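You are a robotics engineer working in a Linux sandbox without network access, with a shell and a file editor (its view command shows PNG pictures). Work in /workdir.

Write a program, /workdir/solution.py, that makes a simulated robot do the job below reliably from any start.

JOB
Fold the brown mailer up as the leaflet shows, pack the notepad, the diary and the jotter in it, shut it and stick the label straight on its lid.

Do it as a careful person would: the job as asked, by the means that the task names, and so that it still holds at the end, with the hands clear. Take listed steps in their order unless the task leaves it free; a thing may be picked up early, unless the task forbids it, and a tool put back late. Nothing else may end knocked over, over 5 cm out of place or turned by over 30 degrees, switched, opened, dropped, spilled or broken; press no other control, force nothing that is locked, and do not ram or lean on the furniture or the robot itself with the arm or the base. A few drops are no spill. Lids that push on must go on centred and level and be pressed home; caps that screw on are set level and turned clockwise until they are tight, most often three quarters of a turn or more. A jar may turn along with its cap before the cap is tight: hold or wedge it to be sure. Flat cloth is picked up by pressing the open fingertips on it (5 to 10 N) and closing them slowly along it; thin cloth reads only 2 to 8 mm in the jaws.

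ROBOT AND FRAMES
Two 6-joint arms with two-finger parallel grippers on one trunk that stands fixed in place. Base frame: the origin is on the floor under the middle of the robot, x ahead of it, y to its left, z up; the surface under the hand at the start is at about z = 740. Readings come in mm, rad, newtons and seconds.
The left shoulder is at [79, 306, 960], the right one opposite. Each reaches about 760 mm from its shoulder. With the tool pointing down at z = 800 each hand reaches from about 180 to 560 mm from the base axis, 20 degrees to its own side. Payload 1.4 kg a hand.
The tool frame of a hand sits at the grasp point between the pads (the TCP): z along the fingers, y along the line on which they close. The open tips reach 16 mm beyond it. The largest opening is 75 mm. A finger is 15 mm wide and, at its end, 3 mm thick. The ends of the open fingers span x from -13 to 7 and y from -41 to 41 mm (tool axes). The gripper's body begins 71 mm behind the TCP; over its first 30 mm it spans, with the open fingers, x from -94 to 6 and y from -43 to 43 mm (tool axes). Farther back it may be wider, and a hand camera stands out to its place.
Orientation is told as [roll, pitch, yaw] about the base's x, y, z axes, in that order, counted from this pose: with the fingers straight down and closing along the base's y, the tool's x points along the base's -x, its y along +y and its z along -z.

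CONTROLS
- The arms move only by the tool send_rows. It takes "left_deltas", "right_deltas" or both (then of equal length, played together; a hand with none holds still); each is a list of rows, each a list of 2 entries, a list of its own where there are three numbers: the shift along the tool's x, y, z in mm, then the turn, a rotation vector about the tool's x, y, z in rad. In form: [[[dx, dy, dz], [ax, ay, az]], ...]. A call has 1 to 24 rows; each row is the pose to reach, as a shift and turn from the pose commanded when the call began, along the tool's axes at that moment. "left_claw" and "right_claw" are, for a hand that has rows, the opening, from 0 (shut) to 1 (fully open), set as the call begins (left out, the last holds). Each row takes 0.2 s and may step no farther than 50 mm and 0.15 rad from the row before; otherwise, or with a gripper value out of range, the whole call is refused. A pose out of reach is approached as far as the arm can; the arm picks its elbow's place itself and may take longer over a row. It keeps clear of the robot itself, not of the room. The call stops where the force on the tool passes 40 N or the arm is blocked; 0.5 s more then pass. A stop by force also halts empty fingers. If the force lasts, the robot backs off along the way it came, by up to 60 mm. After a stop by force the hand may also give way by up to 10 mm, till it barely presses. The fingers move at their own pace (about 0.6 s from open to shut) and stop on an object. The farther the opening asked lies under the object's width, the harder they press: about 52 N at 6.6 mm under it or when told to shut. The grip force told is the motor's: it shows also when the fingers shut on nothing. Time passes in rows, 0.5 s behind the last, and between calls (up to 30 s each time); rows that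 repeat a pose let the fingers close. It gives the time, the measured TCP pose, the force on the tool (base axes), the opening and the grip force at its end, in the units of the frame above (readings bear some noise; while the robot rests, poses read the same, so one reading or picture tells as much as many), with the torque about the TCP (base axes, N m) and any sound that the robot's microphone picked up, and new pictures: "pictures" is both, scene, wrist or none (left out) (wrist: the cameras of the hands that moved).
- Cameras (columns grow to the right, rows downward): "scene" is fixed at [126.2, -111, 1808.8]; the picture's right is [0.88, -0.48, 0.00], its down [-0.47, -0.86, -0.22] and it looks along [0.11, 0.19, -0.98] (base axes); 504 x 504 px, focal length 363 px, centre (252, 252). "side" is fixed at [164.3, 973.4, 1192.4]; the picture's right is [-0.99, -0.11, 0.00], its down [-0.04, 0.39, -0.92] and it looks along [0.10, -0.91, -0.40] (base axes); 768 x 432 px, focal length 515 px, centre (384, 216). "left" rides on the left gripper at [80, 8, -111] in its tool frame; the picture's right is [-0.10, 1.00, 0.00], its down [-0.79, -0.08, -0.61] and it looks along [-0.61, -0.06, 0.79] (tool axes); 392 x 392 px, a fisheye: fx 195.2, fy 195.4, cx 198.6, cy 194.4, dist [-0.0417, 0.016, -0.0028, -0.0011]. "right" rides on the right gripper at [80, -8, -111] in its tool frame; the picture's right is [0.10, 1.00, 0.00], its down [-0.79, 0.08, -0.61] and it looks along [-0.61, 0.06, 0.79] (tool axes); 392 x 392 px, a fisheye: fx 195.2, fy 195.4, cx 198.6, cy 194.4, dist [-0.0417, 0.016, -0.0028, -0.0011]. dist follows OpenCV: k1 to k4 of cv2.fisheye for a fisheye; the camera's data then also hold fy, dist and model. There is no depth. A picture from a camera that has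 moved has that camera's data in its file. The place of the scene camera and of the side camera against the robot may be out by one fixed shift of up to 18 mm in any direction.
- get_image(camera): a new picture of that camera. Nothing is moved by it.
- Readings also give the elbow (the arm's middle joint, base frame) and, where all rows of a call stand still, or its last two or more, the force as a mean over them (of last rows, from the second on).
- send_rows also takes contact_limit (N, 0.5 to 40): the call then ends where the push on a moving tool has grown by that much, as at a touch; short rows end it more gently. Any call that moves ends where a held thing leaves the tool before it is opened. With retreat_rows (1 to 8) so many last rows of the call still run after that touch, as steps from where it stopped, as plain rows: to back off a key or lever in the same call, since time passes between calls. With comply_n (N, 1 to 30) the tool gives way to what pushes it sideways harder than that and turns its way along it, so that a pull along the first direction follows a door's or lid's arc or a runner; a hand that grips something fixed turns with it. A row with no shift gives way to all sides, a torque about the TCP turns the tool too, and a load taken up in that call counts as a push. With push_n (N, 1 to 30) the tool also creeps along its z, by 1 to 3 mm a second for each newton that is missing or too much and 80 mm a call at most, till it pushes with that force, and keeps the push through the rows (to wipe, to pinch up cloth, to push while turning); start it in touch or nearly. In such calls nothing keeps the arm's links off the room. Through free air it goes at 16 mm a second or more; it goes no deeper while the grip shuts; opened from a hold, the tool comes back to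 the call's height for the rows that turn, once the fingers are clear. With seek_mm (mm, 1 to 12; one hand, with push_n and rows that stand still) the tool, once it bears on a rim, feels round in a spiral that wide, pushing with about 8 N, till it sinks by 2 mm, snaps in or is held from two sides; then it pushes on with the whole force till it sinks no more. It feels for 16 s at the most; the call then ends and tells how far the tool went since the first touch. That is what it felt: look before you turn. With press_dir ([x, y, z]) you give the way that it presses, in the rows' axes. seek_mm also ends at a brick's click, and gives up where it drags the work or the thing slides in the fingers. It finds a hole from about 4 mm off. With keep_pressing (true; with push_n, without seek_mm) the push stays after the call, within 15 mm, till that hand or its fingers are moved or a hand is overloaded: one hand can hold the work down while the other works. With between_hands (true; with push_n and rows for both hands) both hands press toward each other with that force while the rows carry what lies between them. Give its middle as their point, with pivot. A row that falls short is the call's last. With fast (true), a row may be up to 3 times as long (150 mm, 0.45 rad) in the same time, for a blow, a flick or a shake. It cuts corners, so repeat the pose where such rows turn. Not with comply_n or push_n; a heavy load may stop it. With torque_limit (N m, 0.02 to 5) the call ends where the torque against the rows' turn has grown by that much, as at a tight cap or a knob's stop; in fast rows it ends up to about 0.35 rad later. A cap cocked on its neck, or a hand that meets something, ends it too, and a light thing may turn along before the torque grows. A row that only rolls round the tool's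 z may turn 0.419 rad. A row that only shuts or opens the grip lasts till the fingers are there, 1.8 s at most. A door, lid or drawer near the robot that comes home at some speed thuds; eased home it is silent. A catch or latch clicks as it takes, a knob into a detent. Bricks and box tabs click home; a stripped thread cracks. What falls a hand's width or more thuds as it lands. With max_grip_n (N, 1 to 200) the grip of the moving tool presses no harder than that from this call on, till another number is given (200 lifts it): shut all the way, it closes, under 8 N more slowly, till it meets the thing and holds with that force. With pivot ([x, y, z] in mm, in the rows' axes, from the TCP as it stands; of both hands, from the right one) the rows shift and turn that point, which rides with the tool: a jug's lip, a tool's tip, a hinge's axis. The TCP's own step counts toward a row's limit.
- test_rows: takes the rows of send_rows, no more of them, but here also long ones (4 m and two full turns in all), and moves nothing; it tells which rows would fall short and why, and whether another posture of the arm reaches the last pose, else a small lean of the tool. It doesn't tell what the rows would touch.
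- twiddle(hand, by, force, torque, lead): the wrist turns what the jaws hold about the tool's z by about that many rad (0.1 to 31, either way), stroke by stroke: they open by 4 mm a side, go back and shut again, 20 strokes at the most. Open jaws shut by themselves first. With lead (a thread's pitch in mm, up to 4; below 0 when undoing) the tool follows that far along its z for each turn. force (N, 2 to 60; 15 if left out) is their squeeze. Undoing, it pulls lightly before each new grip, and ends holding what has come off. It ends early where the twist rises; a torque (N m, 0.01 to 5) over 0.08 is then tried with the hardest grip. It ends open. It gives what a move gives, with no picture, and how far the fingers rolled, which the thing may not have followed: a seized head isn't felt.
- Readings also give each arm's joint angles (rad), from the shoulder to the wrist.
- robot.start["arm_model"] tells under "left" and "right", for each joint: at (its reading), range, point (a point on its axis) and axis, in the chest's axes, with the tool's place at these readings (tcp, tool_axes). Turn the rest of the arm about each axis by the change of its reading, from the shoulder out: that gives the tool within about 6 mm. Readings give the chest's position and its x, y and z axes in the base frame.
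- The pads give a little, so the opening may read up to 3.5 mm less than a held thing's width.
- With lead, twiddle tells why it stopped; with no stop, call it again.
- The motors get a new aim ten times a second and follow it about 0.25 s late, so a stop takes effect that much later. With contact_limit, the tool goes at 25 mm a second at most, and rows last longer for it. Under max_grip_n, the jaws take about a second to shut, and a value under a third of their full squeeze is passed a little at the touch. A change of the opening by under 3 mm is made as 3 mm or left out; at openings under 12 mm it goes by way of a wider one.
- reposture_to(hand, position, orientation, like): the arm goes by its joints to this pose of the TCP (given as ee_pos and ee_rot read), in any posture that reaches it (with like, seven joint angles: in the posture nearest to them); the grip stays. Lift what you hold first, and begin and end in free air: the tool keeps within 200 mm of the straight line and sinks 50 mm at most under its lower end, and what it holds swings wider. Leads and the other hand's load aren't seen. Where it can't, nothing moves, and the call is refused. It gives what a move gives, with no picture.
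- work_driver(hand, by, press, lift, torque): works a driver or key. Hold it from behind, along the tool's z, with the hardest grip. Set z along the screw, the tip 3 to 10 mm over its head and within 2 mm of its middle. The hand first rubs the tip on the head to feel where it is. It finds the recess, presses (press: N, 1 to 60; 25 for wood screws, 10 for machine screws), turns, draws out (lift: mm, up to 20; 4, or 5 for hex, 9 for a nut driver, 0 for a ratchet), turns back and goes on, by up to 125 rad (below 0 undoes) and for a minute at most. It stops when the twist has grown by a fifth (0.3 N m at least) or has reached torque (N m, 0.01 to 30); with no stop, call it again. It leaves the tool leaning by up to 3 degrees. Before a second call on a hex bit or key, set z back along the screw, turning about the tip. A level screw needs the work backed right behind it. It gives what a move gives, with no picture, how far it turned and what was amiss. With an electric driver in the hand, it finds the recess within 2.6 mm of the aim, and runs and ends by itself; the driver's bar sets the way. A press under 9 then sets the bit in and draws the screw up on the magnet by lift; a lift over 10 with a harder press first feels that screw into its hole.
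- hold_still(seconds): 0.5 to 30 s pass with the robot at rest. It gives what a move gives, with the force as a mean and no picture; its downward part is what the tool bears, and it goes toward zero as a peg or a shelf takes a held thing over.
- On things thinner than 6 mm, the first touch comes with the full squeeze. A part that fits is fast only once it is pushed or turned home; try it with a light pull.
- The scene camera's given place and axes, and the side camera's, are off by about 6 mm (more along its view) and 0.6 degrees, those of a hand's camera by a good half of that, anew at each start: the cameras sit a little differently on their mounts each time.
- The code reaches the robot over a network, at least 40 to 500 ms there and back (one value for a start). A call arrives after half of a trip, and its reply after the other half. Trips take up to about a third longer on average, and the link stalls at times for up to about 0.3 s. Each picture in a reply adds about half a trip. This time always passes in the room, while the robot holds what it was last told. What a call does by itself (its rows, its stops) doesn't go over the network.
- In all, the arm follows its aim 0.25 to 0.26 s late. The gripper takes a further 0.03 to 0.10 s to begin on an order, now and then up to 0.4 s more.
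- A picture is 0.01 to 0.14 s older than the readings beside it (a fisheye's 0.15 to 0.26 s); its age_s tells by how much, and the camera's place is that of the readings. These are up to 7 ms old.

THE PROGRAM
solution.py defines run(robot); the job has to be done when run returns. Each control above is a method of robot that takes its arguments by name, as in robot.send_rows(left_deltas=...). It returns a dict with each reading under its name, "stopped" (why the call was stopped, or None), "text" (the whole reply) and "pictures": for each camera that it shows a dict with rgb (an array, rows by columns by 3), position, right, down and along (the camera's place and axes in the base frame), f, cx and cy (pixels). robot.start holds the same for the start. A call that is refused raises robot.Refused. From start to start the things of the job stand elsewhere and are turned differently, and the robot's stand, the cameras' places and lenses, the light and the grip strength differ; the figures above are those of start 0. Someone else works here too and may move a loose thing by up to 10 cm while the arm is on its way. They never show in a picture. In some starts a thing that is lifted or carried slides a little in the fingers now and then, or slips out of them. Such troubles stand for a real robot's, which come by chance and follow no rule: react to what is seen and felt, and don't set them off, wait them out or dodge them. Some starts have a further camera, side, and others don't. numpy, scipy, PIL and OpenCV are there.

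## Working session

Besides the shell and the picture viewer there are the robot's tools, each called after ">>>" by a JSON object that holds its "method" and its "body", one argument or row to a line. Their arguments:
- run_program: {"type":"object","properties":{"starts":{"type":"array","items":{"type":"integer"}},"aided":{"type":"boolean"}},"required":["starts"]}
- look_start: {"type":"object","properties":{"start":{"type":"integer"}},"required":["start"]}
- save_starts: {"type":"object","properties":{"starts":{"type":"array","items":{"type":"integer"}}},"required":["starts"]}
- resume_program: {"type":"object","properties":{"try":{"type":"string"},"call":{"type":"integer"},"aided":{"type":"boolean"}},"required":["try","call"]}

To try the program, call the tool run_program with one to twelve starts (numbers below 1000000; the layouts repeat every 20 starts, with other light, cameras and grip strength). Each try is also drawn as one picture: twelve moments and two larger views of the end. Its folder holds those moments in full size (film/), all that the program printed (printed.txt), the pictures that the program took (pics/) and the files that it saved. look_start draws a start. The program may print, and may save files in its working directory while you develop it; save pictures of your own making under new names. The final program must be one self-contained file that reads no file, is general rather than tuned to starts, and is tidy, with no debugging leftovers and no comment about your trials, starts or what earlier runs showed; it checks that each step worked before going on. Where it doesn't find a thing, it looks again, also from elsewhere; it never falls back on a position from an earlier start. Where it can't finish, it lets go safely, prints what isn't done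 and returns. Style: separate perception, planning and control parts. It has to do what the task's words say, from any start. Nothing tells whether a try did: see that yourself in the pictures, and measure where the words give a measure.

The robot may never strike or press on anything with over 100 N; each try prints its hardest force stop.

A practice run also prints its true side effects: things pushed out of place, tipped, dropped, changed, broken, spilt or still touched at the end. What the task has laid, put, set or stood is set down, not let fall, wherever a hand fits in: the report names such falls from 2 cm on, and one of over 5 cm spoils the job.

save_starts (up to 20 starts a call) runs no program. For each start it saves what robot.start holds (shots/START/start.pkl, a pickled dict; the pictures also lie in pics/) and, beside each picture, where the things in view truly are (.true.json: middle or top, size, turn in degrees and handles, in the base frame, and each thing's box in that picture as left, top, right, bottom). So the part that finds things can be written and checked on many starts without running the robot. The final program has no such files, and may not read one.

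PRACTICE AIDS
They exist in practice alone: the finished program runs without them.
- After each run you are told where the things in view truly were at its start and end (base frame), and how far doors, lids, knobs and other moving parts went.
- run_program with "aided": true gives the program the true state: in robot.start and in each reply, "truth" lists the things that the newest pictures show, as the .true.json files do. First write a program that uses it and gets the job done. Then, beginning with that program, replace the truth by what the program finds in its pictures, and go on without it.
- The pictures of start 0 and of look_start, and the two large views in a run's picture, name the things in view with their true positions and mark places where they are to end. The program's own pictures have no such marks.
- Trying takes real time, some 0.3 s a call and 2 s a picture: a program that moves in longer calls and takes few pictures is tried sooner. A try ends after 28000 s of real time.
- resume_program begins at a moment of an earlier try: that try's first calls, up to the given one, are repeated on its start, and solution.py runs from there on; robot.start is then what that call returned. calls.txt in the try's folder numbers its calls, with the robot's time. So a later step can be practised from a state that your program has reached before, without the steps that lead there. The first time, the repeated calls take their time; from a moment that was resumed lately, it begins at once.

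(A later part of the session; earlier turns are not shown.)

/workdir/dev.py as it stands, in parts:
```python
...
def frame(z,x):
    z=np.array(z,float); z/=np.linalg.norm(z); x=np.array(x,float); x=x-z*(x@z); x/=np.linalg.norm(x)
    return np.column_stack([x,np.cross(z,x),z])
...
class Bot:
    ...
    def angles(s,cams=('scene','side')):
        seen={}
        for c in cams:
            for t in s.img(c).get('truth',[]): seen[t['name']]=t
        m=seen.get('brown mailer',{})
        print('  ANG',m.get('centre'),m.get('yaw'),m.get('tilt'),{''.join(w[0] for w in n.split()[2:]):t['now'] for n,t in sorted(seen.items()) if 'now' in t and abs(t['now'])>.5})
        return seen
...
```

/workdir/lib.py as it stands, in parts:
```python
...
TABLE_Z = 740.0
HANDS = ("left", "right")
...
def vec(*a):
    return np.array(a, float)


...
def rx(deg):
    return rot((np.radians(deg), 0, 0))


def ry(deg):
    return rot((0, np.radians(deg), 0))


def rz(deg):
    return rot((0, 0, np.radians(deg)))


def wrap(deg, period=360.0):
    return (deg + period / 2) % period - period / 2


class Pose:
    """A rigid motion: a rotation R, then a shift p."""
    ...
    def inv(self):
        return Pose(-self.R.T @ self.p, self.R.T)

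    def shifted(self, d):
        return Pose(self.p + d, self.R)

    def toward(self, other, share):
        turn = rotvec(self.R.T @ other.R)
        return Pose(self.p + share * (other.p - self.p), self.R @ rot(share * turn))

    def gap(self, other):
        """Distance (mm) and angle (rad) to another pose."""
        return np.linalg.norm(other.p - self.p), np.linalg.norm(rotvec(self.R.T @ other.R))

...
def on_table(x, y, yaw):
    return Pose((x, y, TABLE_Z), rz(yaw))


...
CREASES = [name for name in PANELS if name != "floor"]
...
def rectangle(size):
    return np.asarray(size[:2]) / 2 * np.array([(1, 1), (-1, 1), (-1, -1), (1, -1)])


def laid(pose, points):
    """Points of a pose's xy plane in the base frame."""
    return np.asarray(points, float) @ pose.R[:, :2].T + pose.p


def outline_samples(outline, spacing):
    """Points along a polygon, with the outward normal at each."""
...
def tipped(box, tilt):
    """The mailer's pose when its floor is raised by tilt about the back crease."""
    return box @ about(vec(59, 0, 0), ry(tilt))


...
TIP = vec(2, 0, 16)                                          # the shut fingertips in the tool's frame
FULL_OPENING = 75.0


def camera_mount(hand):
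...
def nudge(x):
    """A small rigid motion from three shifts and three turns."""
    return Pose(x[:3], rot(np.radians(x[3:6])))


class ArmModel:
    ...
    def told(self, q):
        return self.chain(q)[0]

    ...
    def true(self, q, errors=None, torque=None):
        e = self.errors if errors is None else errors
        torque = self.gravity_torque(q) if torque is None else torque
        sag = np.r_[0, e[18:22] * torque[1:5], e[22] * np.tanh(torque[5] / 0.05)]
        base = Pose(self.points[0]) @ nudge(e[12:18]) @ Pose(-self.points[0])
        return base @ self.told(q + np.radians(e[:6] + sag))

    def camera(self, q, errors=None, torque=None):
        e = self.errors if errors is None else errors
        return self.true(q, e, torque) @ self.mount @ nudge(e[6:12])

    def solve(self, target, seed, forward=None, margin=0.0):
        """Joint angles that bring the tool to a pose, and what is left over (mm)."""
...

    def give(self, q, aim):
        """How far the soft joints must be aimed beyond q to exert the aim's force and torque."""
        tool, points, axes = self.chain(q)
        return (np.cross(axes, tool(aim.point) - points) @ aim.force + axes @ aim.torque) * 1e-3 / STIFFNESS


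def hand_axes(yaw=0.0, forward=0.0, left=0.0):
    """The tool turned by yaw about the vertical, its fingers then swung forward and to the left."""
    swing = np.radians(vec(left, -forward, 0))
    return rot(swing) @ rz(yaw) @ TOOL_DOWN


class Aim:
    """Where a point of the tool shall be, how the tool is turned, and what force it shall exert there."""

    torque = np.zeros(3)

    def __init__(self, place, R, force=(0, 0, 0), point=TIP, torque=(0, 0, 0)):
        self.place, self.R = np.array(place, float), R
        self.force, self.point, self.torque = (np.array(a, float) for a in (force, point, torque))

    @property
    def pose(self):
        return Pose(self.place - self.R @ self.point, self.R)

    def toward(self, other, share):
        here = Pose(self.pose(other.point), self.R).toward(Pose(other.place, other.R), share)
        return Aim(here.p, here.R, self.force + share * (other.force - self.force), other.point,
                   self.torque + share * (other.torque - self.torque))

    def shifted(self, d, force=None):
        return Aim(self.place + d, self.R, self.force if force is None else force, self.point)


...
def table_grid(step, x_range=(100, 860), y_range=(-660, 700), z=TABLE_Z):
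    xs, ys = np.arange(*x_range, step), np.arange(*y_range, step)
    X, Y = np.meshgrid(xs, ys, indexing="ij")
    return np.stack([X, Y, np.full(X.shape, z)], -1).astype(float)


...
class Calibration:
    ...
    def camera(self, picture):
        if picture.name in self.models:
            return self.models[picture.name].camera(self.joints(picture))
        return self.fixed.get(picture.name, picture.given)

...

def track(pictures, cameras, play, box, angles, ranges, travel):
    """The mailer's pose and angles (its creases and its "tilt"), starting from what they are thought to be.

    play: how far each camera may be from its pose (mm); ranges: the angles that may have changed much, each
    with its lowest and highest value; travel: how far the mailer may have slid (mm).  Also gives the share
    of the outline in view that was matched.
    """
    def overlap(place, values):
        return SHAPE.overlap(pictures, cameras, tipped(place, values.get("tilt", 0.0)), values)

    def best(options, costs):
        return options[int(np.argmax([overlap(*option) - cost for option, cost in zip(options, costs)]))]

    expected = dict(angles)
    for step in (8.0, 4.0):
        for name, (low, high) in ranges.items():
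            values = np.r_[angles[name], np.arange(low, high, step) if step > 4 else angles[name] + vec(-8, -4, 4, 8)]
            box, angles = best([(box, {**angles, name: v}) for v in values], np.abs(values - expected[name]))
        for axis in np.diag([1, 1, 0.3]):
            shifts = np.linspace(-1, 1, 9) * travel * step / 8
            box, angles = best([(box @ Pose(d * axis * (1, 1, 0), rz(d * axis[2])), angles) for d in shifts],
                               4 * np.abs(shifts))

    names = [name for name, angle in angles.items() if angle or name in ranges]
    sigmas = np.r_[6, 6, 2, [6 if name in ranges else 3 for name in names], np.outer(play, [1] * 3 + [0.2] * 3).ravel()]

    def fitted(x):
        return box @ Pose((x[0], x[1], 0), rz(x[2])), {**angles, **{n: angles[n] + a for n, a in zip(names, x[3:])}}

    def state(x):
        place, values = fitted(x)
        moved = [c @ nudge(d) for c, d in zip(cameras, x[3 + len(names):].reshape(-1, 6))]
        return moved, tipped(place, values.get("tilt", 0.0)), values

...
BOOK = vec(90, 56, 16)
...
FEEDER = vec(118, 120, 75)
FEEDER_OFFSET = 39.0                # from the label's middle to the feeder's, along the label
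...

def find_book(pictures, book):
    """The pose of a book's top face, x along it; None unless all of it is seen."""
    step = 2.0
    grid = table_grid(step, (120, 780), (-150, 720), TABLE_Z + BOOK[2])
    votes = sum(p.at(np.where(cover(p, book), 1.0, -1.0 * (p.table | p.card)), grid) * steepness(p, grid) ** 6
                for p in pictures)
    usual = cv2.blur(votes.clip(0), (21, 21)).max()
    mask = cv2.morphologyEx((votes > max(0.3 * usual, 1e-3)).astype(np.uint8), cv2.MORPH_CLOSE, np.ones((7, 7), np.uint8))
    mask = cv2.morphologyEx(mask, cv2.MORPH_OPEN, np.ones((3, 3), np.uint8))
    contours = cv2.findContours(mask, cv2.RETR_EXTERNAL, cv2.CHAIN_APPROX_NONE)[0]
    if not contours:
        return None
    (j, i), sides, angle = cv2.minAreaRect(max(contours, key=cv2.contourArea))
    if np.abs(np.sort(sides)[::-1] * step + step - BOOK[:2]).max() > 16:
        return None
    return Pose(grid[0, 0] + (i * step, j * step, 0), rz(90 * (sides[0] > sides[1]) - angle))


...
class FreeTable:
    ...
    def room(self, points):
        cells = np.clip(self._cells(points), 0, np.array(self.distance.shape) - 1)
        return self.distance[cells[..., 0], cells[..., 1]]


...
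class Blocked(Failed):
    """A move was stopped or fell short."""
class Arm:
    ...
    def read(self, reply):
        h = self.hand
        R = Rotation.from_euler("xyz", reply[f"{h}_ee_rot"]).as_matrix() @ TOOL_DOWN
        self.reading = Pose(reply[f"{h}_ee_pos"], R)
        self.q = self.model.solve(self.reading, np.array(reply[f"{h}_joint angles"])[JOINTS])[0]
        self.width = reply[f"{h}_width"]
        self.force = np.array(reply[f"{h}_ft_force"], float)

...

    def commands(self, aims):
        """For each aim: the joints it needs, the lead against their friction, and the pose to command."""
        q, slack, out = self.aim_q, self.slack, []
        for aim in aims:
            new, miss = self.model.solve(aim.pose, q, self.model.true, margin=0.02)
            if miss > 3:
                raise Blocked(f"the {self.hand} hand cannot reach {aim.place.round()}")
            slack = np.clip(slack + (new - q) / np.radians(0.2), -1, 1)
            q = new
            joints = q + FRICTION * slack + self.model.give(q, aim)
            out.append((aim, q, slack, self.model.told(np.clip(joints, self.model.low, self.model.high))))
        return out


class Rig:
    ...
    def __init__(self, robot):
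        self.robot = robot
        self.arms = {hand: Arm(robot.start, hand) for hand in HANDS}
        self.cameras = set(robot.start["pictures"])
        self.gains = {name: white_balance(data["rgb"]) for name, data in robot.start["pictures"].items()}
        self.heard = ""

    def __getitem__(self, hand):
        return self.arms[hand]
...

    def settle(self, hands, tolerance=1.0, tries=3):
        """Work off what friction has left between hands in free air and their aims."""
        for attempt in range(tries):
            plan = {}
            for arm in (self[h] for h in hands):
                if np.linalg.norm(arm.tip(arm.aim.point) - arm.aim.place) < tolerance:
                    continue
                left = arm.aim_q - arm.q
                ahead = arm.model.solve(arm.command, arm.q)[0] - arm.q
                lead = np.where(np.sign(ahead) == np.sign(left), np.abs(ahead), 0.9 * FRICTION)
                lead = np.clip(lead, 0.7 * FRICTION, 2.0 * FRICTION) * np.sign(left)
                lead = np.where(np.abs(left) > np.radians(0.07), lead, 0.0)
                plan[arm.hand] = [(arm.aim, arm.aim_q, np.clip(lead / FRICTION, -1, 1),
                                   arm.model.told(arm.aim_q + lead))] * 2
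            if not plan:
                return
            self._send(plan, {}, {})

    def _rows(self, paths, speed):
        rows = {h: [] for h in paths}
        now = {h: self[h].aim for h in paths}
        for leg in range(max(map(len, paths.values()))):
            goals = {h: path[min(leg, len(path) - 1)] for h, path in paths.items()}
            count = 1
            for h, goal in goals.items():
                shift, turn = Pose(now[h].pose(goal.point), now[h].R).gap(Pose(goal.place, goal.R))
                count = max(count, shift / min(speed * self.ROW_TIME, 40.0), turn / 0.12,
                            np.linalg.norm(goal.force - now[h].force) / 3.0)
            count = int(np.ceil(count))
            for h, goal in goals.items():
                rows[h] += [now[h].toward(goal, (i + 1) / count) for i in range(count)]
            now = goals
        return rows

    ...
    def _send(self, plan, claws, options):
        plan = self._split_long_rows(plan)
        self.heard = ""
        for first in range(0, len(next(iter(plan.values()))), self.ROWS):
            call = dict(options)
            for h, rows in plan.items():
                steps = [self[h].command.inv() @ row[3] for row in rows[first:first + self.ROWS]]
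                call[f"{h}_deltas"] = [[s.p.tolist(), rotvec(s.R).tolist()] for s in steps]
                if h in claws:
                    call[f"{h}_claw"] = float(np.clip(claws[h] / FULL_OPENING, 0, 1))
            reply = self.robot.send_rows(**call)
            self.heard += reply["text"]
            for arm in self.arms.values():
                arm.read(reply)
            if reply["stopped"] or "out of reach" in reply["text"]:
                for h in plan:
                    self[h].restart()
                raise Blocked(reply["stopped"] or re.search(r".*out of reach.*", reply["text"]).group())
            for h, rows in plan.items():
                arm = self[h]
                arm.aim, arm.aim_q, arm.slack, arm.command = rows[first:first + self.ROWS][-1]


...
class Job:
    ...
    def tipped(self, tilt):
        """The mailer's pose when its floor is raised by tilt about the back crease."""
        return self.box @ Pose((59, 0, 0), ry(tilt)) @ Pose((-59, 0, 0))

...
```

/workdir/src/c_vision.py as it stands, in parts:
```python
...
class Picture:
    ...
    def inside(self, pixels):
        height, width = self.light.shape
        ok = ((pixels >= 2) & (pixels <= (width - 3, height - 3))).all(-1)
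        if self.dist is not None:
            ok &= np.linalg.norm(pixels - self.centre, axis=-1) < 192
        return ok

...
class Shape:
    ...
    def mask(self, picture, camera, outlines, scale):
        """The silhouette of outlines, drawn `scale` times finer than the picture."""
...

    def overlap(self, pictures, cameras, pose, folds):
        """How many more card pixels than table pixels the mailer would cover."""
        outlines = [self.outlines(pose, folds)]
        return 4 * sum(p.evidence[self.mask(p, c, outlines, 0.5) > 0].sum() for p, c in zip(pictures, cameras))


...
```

View /workdir/v/a.png

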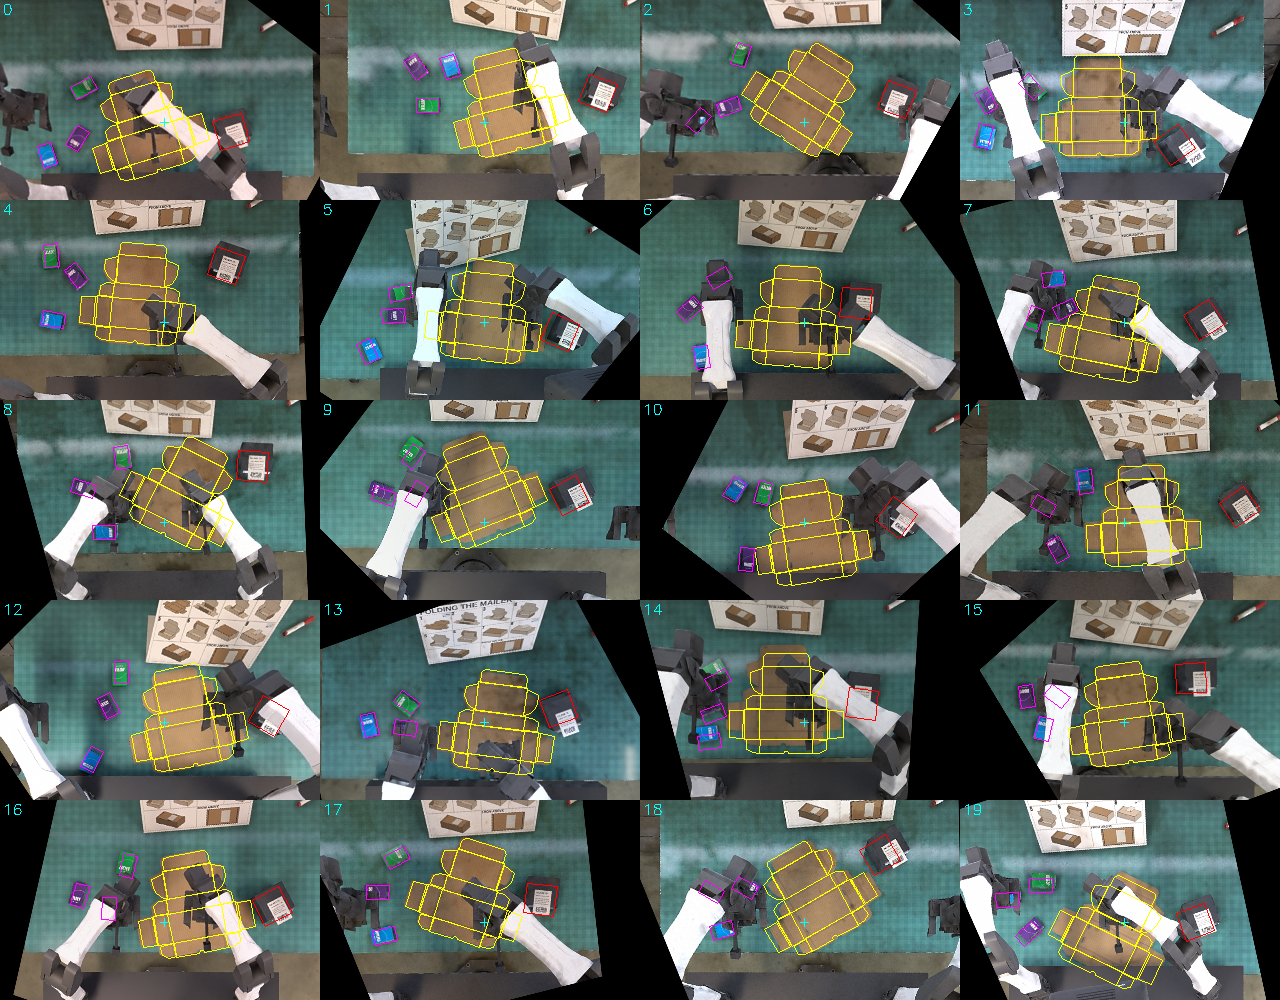

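```bash
cd /workdir; rm -rf src_ctx9; cp -r src src_ctx9; cp harness.py harness_ctx9.py; cp lib.py lib_ctx9.py
python3 - <<'E'
import re
# ---- arm model: robust IK
f='src/b_arm.py'; s=open(f).read()
s=s.replace('''    def give(self, q, aim):''','''    def reach(self, target, margin=0.02):
        """Joint angles, this far (rad) inside their ranges, at which the tool has this pose; None if there are none."""
        heading = np.arctan2(*(target.p - self.points[0])[1::-1])
        for roll in (0.0, -1.5, 1.5):
            q = self.solve(target, (heading, 0.4, 1.6, 1.0, 1.57, roll), margin=margin)[0]
            q, miss = self.solve(target, q, self.true, margin) if self.told(q).gap(target)[0] < 40 else (q, np.inf)
            if miss < 1:
                return q
        return None

    def give(self, q, aim):''')
s=s.replace('''    torque = np.zeros(3)

    def __init__(self, place, R, force=(0, 0, 0), point=TIP, torque=(0, 0, 0)):
        self.place, self.R = np.array(place, float), R
        self.force, self.point, self.torque = (np.array(a, float) for a in (force, point, torque))
''','''    def __init__(self, place, R, force=(0, 0, 0), point=TIP):
        self.place, self.force, self.point = (np.array(a, float) for a in (place, force, point))
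        self.R = R
''')
s=s.replace('''other.point,
                   self.torque + share * (other.torque - self.torque))''','other.point)')
s=s.replace('''to exert the aim's force and torque."""''','''to exert the aim's force."""''')
s=s.replace('(np.cross(axes, tool(aim.point) - points) @ aim.force + axes @ aim.torque) * 1e-3','np.cross(axes, tool(aim.point) - points) @ aim.force * 1e-3')
s=s.replace('FULL_OPENING = 75.0\n','FULL_OPENING = 75.0\nNO_FORCE = (0, 0, 0)\n').replace('force=(0, 0, 0)','force=NO_FORCE')
s=s.replace('''class Aim:''','''def fingertip(opening):
    """The tip of the finger on the tool's +y side (-y for a negative opening)."""
    return TIP + (0, opening / 2, 0)


class Aim:''')
s+='''
    def relaxed(self):
        return self.shifted(0, NO_FORCE)
'''
open(f,'w').write(s)

f='src/d_scene.py'; s=open(f).read()
s=s.replace('def track(pictures, cameras, play, box, angles, ranges, travel):','''ANGLE_RANGES = {"tilt": (0, 70), "front": (0, 125), "back": (0, 105), "ear": (-64, 115), "outer": (0, 97), "top": (0, 100),
                "inner": (0, 110), "lid": (-8, 100), "wing": (-24, 125), "tuck": (0, 125)}


def track(pictures, play, box, angles, changed, travel):''')
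s=s.replace('''play: how far each camera may be from its pose (mm); ranges: the angles that may have changed much, each
    with its lowest and highest value; travel: how far the mailer may have slid (mm).  Also gives the share
    of the outline in view that was matched.''','''play: how far each camera may be from its pose (mm); changed: the angles that may be far from what is
    thought; travel: how far the mailer may have slid (mm).  Also gives the share of the outline in view
    that was matched.''')
s=s.replace('SHAPE.overlap(pictures, cameras, tipped(place, values.get("tilt", 0.0)), values)','SHAPE.overlap(pictures, tipped(place, values["tilt"]), values)')
s=s.replace('''        for name, (low, high) in ranges.items():
            values = np.r_[angles[name], np.arange(low, high, step) if step > 4 else angles[name] + vec(-8, -4, 4, 8)]''','''        for name in changed:
            coarse = np.arange(*ANGLE_RANGES[name.split()[-1]], step)
            values = np.r_[angles[name], coarse if step > 4 else angles[name] + vec(-8, -4, 4, 8)]''')
s=s.replace('if angle or name in ranges]','if angle or name in changed]').replace('6 if name in ranges else','6 if name in changed else')
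s=s.replace('moved = [c @ nudge(d) for c, d in zip(cameras, x[3','moved = [p.pose @ nudge(d) for p, d in zip(pictures, x[3').replace('tipped(place, values.get("tilt", 0.0))','tipped(place, values["tilt"])')
s=s.replace('''def find_book(pictures, book):
    """The pose of a book's top face, x along it; None unless all of it is seen."""
    step = 2.0
    grid = table_grid(step, (120, 780), (-150, 720), TABLE_Z + BOOK[2])''','''def find_book(pictures, book, under=0.0):
    """The pose of the top face of a book lying this high over the table, x along it; None unless all of it is seen."""
    step = 2.0
    grid = table_grid(step, (120, 780), (-250, 720), TABLE_Z + under + BOOK[2])''')
s+='''

class Scene:
    """What is known of the things on the table, kept up to date from the cameras."""

    def __init__(self, rig):
        self.rig = rig
        self.calibration = self.box = self.label = self.table = None
        self.folds = dict.fromkeys([*CREASES, "tilt"], 0.0)
        self.books = {}

    @property
    def feeder(self):
        """The pose of the feeder's middle."""
        return self.label @ Pose((FEEDER_OFFSET, 0, -FEEDER[2] / 2))

    def look(self, *cameras):
        pictures = [self.rig.picture(camera) for camera in cameras]
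        if self.calibration:
            for picture in pictures:
                picture.pose = self.calibration.camera(picture)
        return pictures

    def locate(self, expected=None):
        """Find the mailer again; expected holds the likely values of the angles that have just been changed."""
        expected = expected or {}
        pictures = self.look("scene", *HANDS)
        play = [0.5] + [1.5 + 0.1 * np.linalg.norm(self.rig[hand].aim.force) for hand in HANDS]
        folds = {**self.folds, **expected}
        found = track(pictures, play, self.box, folds, expected, 24)
        if found[2] < 0.3:
            far = track(pictures, play, self.box, folds, (), 110)[0]
            found = max(found, track(pictures, play, far, folds, expected, 24), key=lambda fit: fit[2])
        self.box, self.folds, self.match = found
        if self.folds["tilt"] < 4:
            self.folds["tilt"] = 0.0
'''
open(f,'w').write(s)

f='src/c_vision.py'; s=open(f).read()
s=s.replace('def overlap(self, pictures, cameras, pose, folds):','def overlap(self, pictures, pose, folds):')
s=s.replace('self.mask(p, c, outlines, 0.5) > 0].sum() for p, c in zip(pictures, cameras))','self.mask(p, p.pose, outlines, 0.5) > 0].sum() for p in pictures)')
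open(f,'w').write(s)
E
git mv 2>/dev/null; mv src/e_control.py src/f_control.py
cat > src/e_planning.py <<'E'


# =============================================================================
# Planning
# =============================================================================

class Block:
    """A box-shaped part of space, by the pose of its middle and its size."""

    def __init__(self, pose, size):
        self.inverse, self.half = pose.inv(), np.asarray(size) / 2

    def distance(self, points):
        """How far each point is outside it; negative inside."""
        beyond = np.abs(self.inverse(points)) - self.half
        return np.linalg.norm(beyond.clip(0), axis=-1) + beyond.max(-1).clip(max=0)


def patch(near, far, right, left):
    """A rectangle of table in the mailer's frame, with all that is above it."""
    return Block(Pose(((near + far) / 2, (right + left) / 2, 0)), (far - near, left - right, 2000))


ROBOT_PLATE = Block(Pose((0, 0, 830)), (330, 900, 60))
BLANK_PATCHES = [patch(-117, 117, -160, 160), patch(-59, 59, -231, 231), patch(117, 231, -146, 146),
                 patch(231, 284, -92, 92)]
SPATULA_PATCHES = [patch(60, 240, 0, 200)]          # where the left hand comes lower than a book's top
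FOLDING_PATCHES = [patch(-120, 200, -255, 0), patch(-80, 10, -275, 0)]  # the right hand, than the feeder's top
ROLLING_PATCHES = [patch(-70, 120, -160, 0)]
SHUTTING_PATCHES = [patch(-70, 110, -190, 0)]


def footprint(pose, size):
    return laid(pose, outline_samples(rectangle(size), 12.0)[0])


def clearance(patches, poses, points):
    """How far a set of points (or each of many sets) stays from patches that ride through these poses."""
    return np.min([p.distance(pose.inv()(points)).min(-1) for pose in poses for p in patches], axis=0)


def sweep(*poses):
    return [a.toward(b, share) for a, b in zip(poses, poses[1:]) for share in np.linspace(0, 1, 6)]


def hand_points(opening):
    """Points on the gripper and its camera, in the tool's frame."""
    finger = ((5, 16, 3), (-9, 16, 3), (5, 0, 8), (-20, 0, 8), (-40, -20, 13), (-65, -40, 19), (-94, -55, 23), (5, -55, 23))
    points = [(x, side * (opening / 2 + y), z) for x, z, thick in finger for y in (0, thick) for side in (1, -1)]
    points += [(x, y, z) for x in (-94, -44, 6) for y in (-43, 43) for z in (-71, -88)]
    points += [(x, y, z) for x in (-75, -17) for y in (-25, 25) for z in (-140, -190)]
    points += [(x, y, z) for x in (68, 103) for y in (-26, 26) for z in (-100, -136)]
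    return np.array(points, float)


def feasible(model, aims, opening, obstacles=(), margin=4.0):
    """Whether the arm can take all these aims, its hand clear of the robot and of the obstacles."""
    points = np.vstack([aim.pose(hand_points(opening)) for aim in aims])
    return (min(block.distance(points).min() for block in (ROBOT_PLATE, *obstacles)) > margin
            and all(model.reach(aim.pose, 0.08) is not None for aim in aims))


class Stations:
    """Where the mailer stands for each stage: in easy reach of both hands and clear of the feeder and the leaflet."""

    def __init__(self, scene):
        self.feeder, self.table = footprint(scene.feeder, FEEDER), scene.table
        self.folding = self._beside_feeder(390, 5, FOLDING_PATCHES, 150)
        self.rolling = self._beside_feeder(400, -3, ROLLING_PATCHES, 80)
        self.packing = self._beside_feeder(360, 0, SHUTTING_PATCHES, 80)
        for x in range(335, 304, -5):
            self.raising = self._beside_feeder(x, 5, BLANK_PATCHES, 130, self.folding)
            if self._far_room([self.raising]) > 12:
                break

    def _beside_feeder(self, x, yaw, patches, limit, then=None):
        for y in range(0, limit + 1, 5):
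            pose = on_table(x, y, yaw)
            if clearance(patches, sweep(pose, then or pose), self.feeder) > 14:
                break
        return pose

    def _far_room(self, poses):
        edge = np.linspace((284, -92), (284, 92), 9)
        return min(self.table.room(laid(pose, edge)).min() for pose in poses)

    def route(self, blank):
        """The poses through which the flat blank is slid to where its walls are raised."""
        def cost(via):
            poses = sweep(blank, via, self.raising)
            tight = max(14 - clearance(BLANK_PATCHES, poses[1:], self.feeder), 0) + max(8 - self._far_room(poses[1:]), 0)
            return 10 * tight + np.linalg.norm(via.p - middle.p) + 2 * abs(via.yaw - middle.yaw)

        middle = blank.toward(self.raising, 0.5)
        return [min((on_table(*middle.p[:2] + (dx, dy), yaw) for dx in (0, -25) for dy in (0, 25, 50)
                     for yaw in (middle.yaw, blank.yaw, self.raising.yaw)), key=cost), self.raising]

    def room_for_books(self, blank, points):
        """How far sets of points are from all that the mailer and the hands will pass over."""
        poses = sweep(blank, *self.route(blank), self.folding, self.rolling)
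        return np.minimum(clearance(BLANK_PATCHES, poses, points),
                          clearance(SPATULA_PATCHES, [self.raising, self.folding], points))


# ---- Books -------------------------------------------------------------------

BOOK_GRIP = TIP - (5, 0, 0)


def book_block(pose):
    return Block(pose @ Pose((0, 0, -BOOK[2] / 2)), BOOK)


def book_aim(book, lean, height, force=NO_FORCE):
    """The hand astride a book's middle, its fingertips this high over the book's underside."""
    return Aim(book((0, 0, height - BOOK[2])), book.R @ hand_axes(0, lean, 0), force, BOOK_GRIP)


def plan_grasp(model, book, others):
    """The book's pose, turned the way the hand takes it, and the hand's lean; None if it cannot be taken there."""
    turns = sorted((book @ Pose(R=rz(turn)) for turn in (0, 180)), key=lambda pose: abs(wrap(pose.yaw + 45)))
    for lean in (10, 0, 20):
        for pose in turns:
            aims = [book_aim(pose, lean, height) for height in (4, 50, 110)]
            if feasible(model, aims, FULL_OPENING, map(book_block, others)):
                return pose, lean
    return None


def plan_slide(model, book, others, table, room):
    """Where to slide a book so that it is out of the way and easy to take, and how to turn the hand for it.

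    room(points) tells how far sets of points are from what must stay free, at the goal and on the way.
    """
    goals = table_grid(15, (270, 530), (120, 620), book.p[2]).reshape(-1, 3)
    outline = footprint(book, BOOK) - book.p
    at_goal = goals[:, None] + outline
    on_way = np.concatenate([book.p + share * (goals[:, None] - book.p) + outline for share in (0.2, 0.4, 0.6, 0.8)], 1)
    lacking = (24 - room(at_goal, True)).clip(0) + (8 - room(on_way, False)).clip(0) + (25 - table.room(at_goal).min(1)).clip(0)
    for block in map(book_block, others):
        lacking += (36 - block.distance(at_goal - (0, 0, 8)).min(1)).clip(0) / 2
        lacking += (8 - block.distance(on_way - (0, 0, 8)).min(1)).clip(0)
    order = np.argsort(20 * lacking + np.linalg.norm(goals - book.p, axis=1))
    for i in order[:40]:
        if not plan_grasp(model, Pose(goals[i], book.R), others):
            continue
        for turn in ((-20, 15, 0), (0, 30, 0), (0, 45, 0), (-80, 0, 0), (-80, -15, 0)):
            R = hand_axes(*turn)
            if feasible(model, [Aim(p + (0, 0, z), R) for p in (book.p, goals[i]) for z in (0, 50)], 0):
                return goals[i], R, lacking[i]
    return None


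# ---- Label -------------------------------------------------------------------

LABEL_PLACE = Pose((0, -20, 60))        # the label's middle on the shut lid, as the leaflet shows it


class LabelHold:
    """A way for the right hand to hold the label's near end between its pads."""

    TILT = 50

    def __init__(self, flip, swing):
        self.flip, self.swing = flip, swing

    def aim(self, label, along, up, opening=0.0):
        """The lower fingertip at this place on the middle line of a label that lies at this pose."""
        R = label.R @ ry(-self.TILT) @ rx(self.swing) @ hand_axes(90 * self.flip, 0, 0)
        return Aim(label((along, 0, up)), R, point=fingertip(self.flip * opening))


def plan_label(model, scene):
    """A hold in which the label can be both taken and laid, and where the mailer has to stand for it."""
    feeder, box = Block(scene.feeder, FEEDER), scene.box
    holds = [LabelHold(flip, swing) for swing in (0, 15, -15, 30, -30, 45, -45) for flip in (1, -1)]
    holds = [hold for hold in holds if feasible(
        model, [hold.aim(scene.label, *place, 40) for place in ((-60, 40), (-52, -16), (-31, -16), (-40, 70))], 40)
        and feeder.distance(hold.aim(scene.label, -31, -16, 40).pose(hand_points(40))[2:]).min() > -3]
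    moves = [on_table(x, box.p[1] + dy, yaw) for x in (360, 400, 440) for dy in (0, 50, 100) for yaw in (0, 20, 40, 60, -20)]
    moves.sort(key=lambda pose: np.dot(box.gap(pose), (1, 150)))
    for pose in (box, *moves):
        if clearance([patch(-62, 62, -110, 110)], sweep(box, pose), footprint(scene.feeder, FEEDER)) < 12:
            continue
        for hold in holds:
            aims = [hold.aim(pose @ LABEL_PLACE, *place, 14) for place in ((-9, 70), (-30, 7), (-70, 10))]
            if feasible(model, aims, 14, [feeder]):
                return hold, pose
    return None
E
python3 - <<'E'
f='/workdir/src/f_control.py'; s=open(f).read()
s=s.replace('''    def commands(self, aims):''','''    def route(self, aim):
        """Aims on the straight line to this one, the hand turning the way that its joints allow."""
        goal, start = self.model.reach(aim.pose), self.aim.pose(aim.point)
        if goal is None:
            raise Blocked(f"the {self.hand} hand cannot reach {aim.place.round()}")
        return [Aim(start + share * (aim.place - start), self.model.true(self.aim_q + share * (goal - self.aim_q)).R,
                    point=aim.point) for share in (0.25, 0.5, 0.75)] + [aim]

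    def commands(self, aims):''')
s=s.replace('''        self.cameras = set(robot.start["pictures"])
''','').replace('''        self.heard = ""

    def __get''','''        self.clicks = 0

    def __get''').replace('''        self.heard = ""
''','').replace('self.heard += reply["text"]','self.clicks += reply["text"].count("click")')
i=s.index('    def settle('); j=s.index('    def _rows(')
s=s[:i]+s[j:]
open(f,'w').write(s)
E
grep -h "heard" runs/084*/log.txt runs/103*/log.txt | head; grep -n "TRUE" runs/092*/log.txt | cut -c1-220 | tail -22; grep -n "TRUE" runs/103*/log.txt | cut -c1-200
```

```text
   [192] heard: click, click
   [199] heard: click, click
3:  TRUE[224] bent [357.    0.9   1.4] ypr [-1.6  0.7 -0. ] back=90 front=89 Li=98 Lo=90 Lt=82 Lw=4 lid=2 Rt=83 tuck=80 | ~Lbe=90 Lfe=90 Rbe=90 Rfe=90 Ri=96 Ro=90
5:  TRUE[228] above [357.5   0.6   0.6] ypr [-1.3  0.  -0. ] back=90 front=89 Lbe=90 Li=98 Lo=90 Lt=82 Lw=4 lid=1 tuck=40 | ~Lfe=90 Rbe=90 Rfe=89 Ri=96 Ro=90 Rt=83
7:  TRUE[230] swept [358.   -0.    0.9] ypr [-1.   0.4 -0. ] back=90 front=89 Li=98 Lo=90 Lt=82 Lw=4 lid=2 Rt=83 tuck=133 | ~Lbe=90 Lfe=90 Rbe=90 Rfe=89 Ri=96 Ro=90
9:  TRUE[232] squeezed [358.9  -0.4   0.7] ypr [-0.6 -0.  -0. ] back=90 Lbe=90 Li=98 Lo=90 Lt=82 Lw=3 lid=2 Rt=83 tuck=160 | ~front=89 Lfe=90 Rbe=90 Rfe=89 Ri=96 Ro=90
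10:  TRUE[235] loc [358.8  -0.4   0.5] ypr [-0.6 -0.  -0. ] back=90 front=89 Lbe=90 Li=98 Lo=90 Lt=82 Lw=3 lid=1 tuck=88 | ~Lfe=90 Rbe=90 Rfe=89 Ri=96 Ro=90 Rt=83
13:  TRUE[239] swept [358.3  -0.4   0.6] ypr [-0.8  0.  -0.1] Lbe=90 Li=98 Lo=90 Lt=82 Lw=3 lid=1 Ri=96 Ro=90 Rt=83 Rw=135 | ~back=90 front=89 Lfe=90 Rbe=90 Rfe=89 tuck=88
15:  TRUE[241] squeezed [355.1   0.3   0.5] ypr [-2.1 -0.  -0.1] Lbe=90 Li=98 Lo=90 Lt=82 Lw=5 Ri=96 Ro=90 Rt=83 Rw=172 | ~back=90 front=89 Lfe=90 Rbe=90 Rfe=89 tuck=88
16:  TRUE[246] loc [356.1   1.    0.5] ypr [-2.8 -0.1  0. ] back=90 Lt=82 Lw=9 lid=1 Rfe=90 Ri=96 Ro=90 Rt=83 Rw=172 tuck=88 | ~front=90 Lbe=90 Lfe=90 Li=98 Lo=90 Rbe=90
18:  TRUE[250] swept [355.8   2.7   0.5] ypr [-3.2 -0.  -0. ] Lbe=90 Li=98 Lo=90 Lt=82 Lw=140 lid=1 Ri=96 Ro=90 Rt=83 Rw=172 | ~back=90 front=90 Lfe=90 Rbe=90 Rfe=90 tuck=88
20:  TRUE[252] squeezed [353.9   2.3   0.6] ypr [-2.3 -0.  -0. ] Lbe=90 Li=98 Lo=90 Lt=82 Lw=172 Ri=96 Ro=90 Rt=83 Rw=172 | ~back=91 front=90 Lfe=90 Rbe=90 Rfe=90 tuck=88
21:  TRUE[259] loc [353.7  -1.7   0.4] ypr [-0.8 -0.1  0. ] Li=98 Lo=90 Lt=82 Lw=102 Rfe=90 Ri=96 Ro=90 Rt=83 Rw=103 | ~back=90 front=90 Lbe=90 Lfe=90 Rbe=90 tuck=88
24:  TRUE[264] holding [353.6  -2.4   0.5] ypr [-0.8 -0.1 -0. ] back=90 Lbe=90 Li=94 Lo=90 Lt=86 Lw=102 Ri=96 Ro=90 Rt=83 Rw=103 | ~front=90 Lfe=90 Rbe=90 Rfe=90 tuck=88
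26:  TRUE[268] half [353.7  -2.3   0.4] ypr [-0.7 -0.1  0. ] back=91 front=90 Li=94 Lo=90 Lt=87 Lw=102 lid=50 Rt=83 Rw=103 tuck=87 | ~Lbe=90 Lfe=90 Rbe=90 Rfe=90 Ri=96 Ro=89
28:  TRUE[272] free [310.1  -6.3   0.6] ypr [ 8.1 -0.1 -0. ] back=91 front=90 Li=94 Lo=90 Lt=86 Lw=102 lid=28 Rt=83 Rw=103 tuck=87 | ~Lbe=90 Lfe=90 Rbe=90 Rfe=90 Ri=96 Ro=89
30:  TRUE[274] lower [299.3  -7.8   0.5] ypr [10.3 -0.   0. ] back=91 front=90 Li=94 Lo=90 Lt=86 Lw=102 lid=29 Rt=83 Rw=103 tuck=87 | ~Lbe=90 Lfe=90 Rbe=90 Rfe=90 Ri=96 Ro=90
32:  TRUE[276] lower [293.4  -8.3   0.5] ypr [11.6 -0.1  0. ] back=91 front=90 Li=94 Lo=90 Lt=86 Lw=102 lid=32 Rt=83 Rw=103 tuck=87 | ~Lbe=90 Lfe=90 Rbe=90 Rfe=90 Ri=96 Ro=90
34:  TRUE[278] lower [283.1  -9.7   0.5] ypr [13.2 -0.2 -0.1] back=91 front=90 Li=94 Lo=90 Lt=86 Lw=102 lid=35 Rt=83 Rw=103 tuck=87 | ~Lbe=90 Lfe=90 Rbe=90 Rfe=90 Ri=96 Ro=90
36:  TRUE[280] shut [220.2 -31.7   0.5] ypr [ 0.1  0.  -0. ] back=91 front=90 Li=94 Lo=90 Lt=86 Lw=102 lid=32 Ri=96 Rw=103 tuck=87 | ~Lbe=90 Lfe=90 Rbe=90 Rfe=90 Ro=90 Rt=84
37:  TRUE[283] loc [220.2 -31.    0.5] ypr [ 0.  -0.1 -0. ] back=91 front=90 Li=94 Lo=90 Lt=86 Lw=102 lid=26 Rt=83 Rw=103 tuck=87 | ~Lbe=90 Lfe=90 Rbe=90 Rfe=90 Ri=96 Ro=90
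4:  TRUE[42] loc [340.2  -9.8   1. ] ypr [ 7.3  0.  -0. ]  | ~
6:  TRUE[51] loc [342.5  -9.8   0.9] ypr [6.9 0.  0. ]  | ~
9:  TRUE[66] loc [342.5  -9.7   1. ] ypr [6.9 0.  0. ] Lw=14 | ~
11:  TRUE[78] loc [344.8  -7.9   0.4] ypr [ 6.4 -0.   0. ] back=45 front=1 Lo=1 Lw=16 Ro=1 | ~
13:  TRUE[85] loc [361.5  -6.1  41.6] ypr [ 6.3 42.9 -0. ] back=42 Lw=16 Ro=1 | ~front=1 Lo=1
15:  TRUE[94] loc [346.   -8.4   0.6] ypr [ 6.8 -0.1  0. ] back=41 front=99 Lw=16 Ro=1 | ~Lo=1
16:  TRUE[99] loc [387.5  -0.7   0.4] ypr [ 6.1 -0.1 -0.1] back=41 front=89 Ro=1 | ~Lo=1 Lw=16
18:  TRUE[107] loc [385.4  -2.1   0.5] ypr [ 5.9 -0.1  0. ] front=52 Lo=1 Lw=16 | ~back=41
19:  TRUE[119] loc [385.8  -1.9   0.4] ypr [ 5.6 -0.  -0.1] back=41 front=90 Lfe=-41 Rfe=-41 | ~Lo=1 Lw=15
21:  TRUE[126] loc [385.9  -1.8   0.7] ypr [ 5.6 -0.1  0. ] back=41 front=82 Lfe=86 Rfe=-41 | ~Lw=15
22:  TRUE[133] loc [385.4  -2.1   0.3] ypr [ 5.9 -0.  -0.1] back=31 front=82 Lbe=90 Lw=15 Rfe=-41 | ~Lfe=86 Lo=1
24:  TRUE[143] loc [385.4  -2.    0.6] ypr [ 5.9 -0.1 -0. ] back=31 front=90 Lbe=90 Lfe=86 Rfe=-41 | ~Lw=15
26:  TRUE[150] loc [385.3  -2.    0.6] ypr [ 5.7 -0.1 -0. ] front=90 Lbe=90 Lfe=86 Rfe=89 | ~back=31 Lw=15
27:  TRUE[157] loc [385.3  -2.1   0.7] ypr [ 5.8 -0.1 -0. ] front=90 Lbe=90 Lfe=86 | ~back=31 Lw=15 Rfe=89
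29:  TRUE[168] loc [384.9   5.2   0.7] ypr [ 6.2 -0.   0.1] back=35 front=90 Lbe=90 Lfe=86 Rfe=89 Ri=1 Rt=1 | ~Lw=15 Ro=39
31:  TRUE[180] loc [384.9   4.8   0.5] ypr [ 6.2 -0.1  0. ] back=35 front=90 Lbe=90 Lfe=86 Rbe=1 Rfe=89 Ri=1 Ro=39 Rt=1 | ~Lw=15
32:  TRUE[191] loc [380.3   6.2   0.6] ypr [ 7.  -0.1 -0. ] back=85 Lbe=90 Lfe=86 Lw=4 lid=4 Rfe=89 Ri=1 Ro=34 Rt=1 | ~front=90 Rbe=1
36:  TRUE[205] loc [378.    5.9   0.7] ypr [ 5.8 -0.4  0.1] back=82 front=90 Lw=10 lid=1 Rbe=-57 Rfe=90 Ri=100 Ro=90 Rt=80 | ~Lbe=90 Lfe=86
39:  TRUE[227] loc [411.    2.3   1.7] ypr [-2.6 -1.1  0.1] front=90 Lbe=89 Lfe=87 Li=61 Lo=52 Lt=23 Rbe=-20 Rfe=90 Ri=100 Ro=90 Rt=80 | ~back=67 Lw=10 lid=1
```

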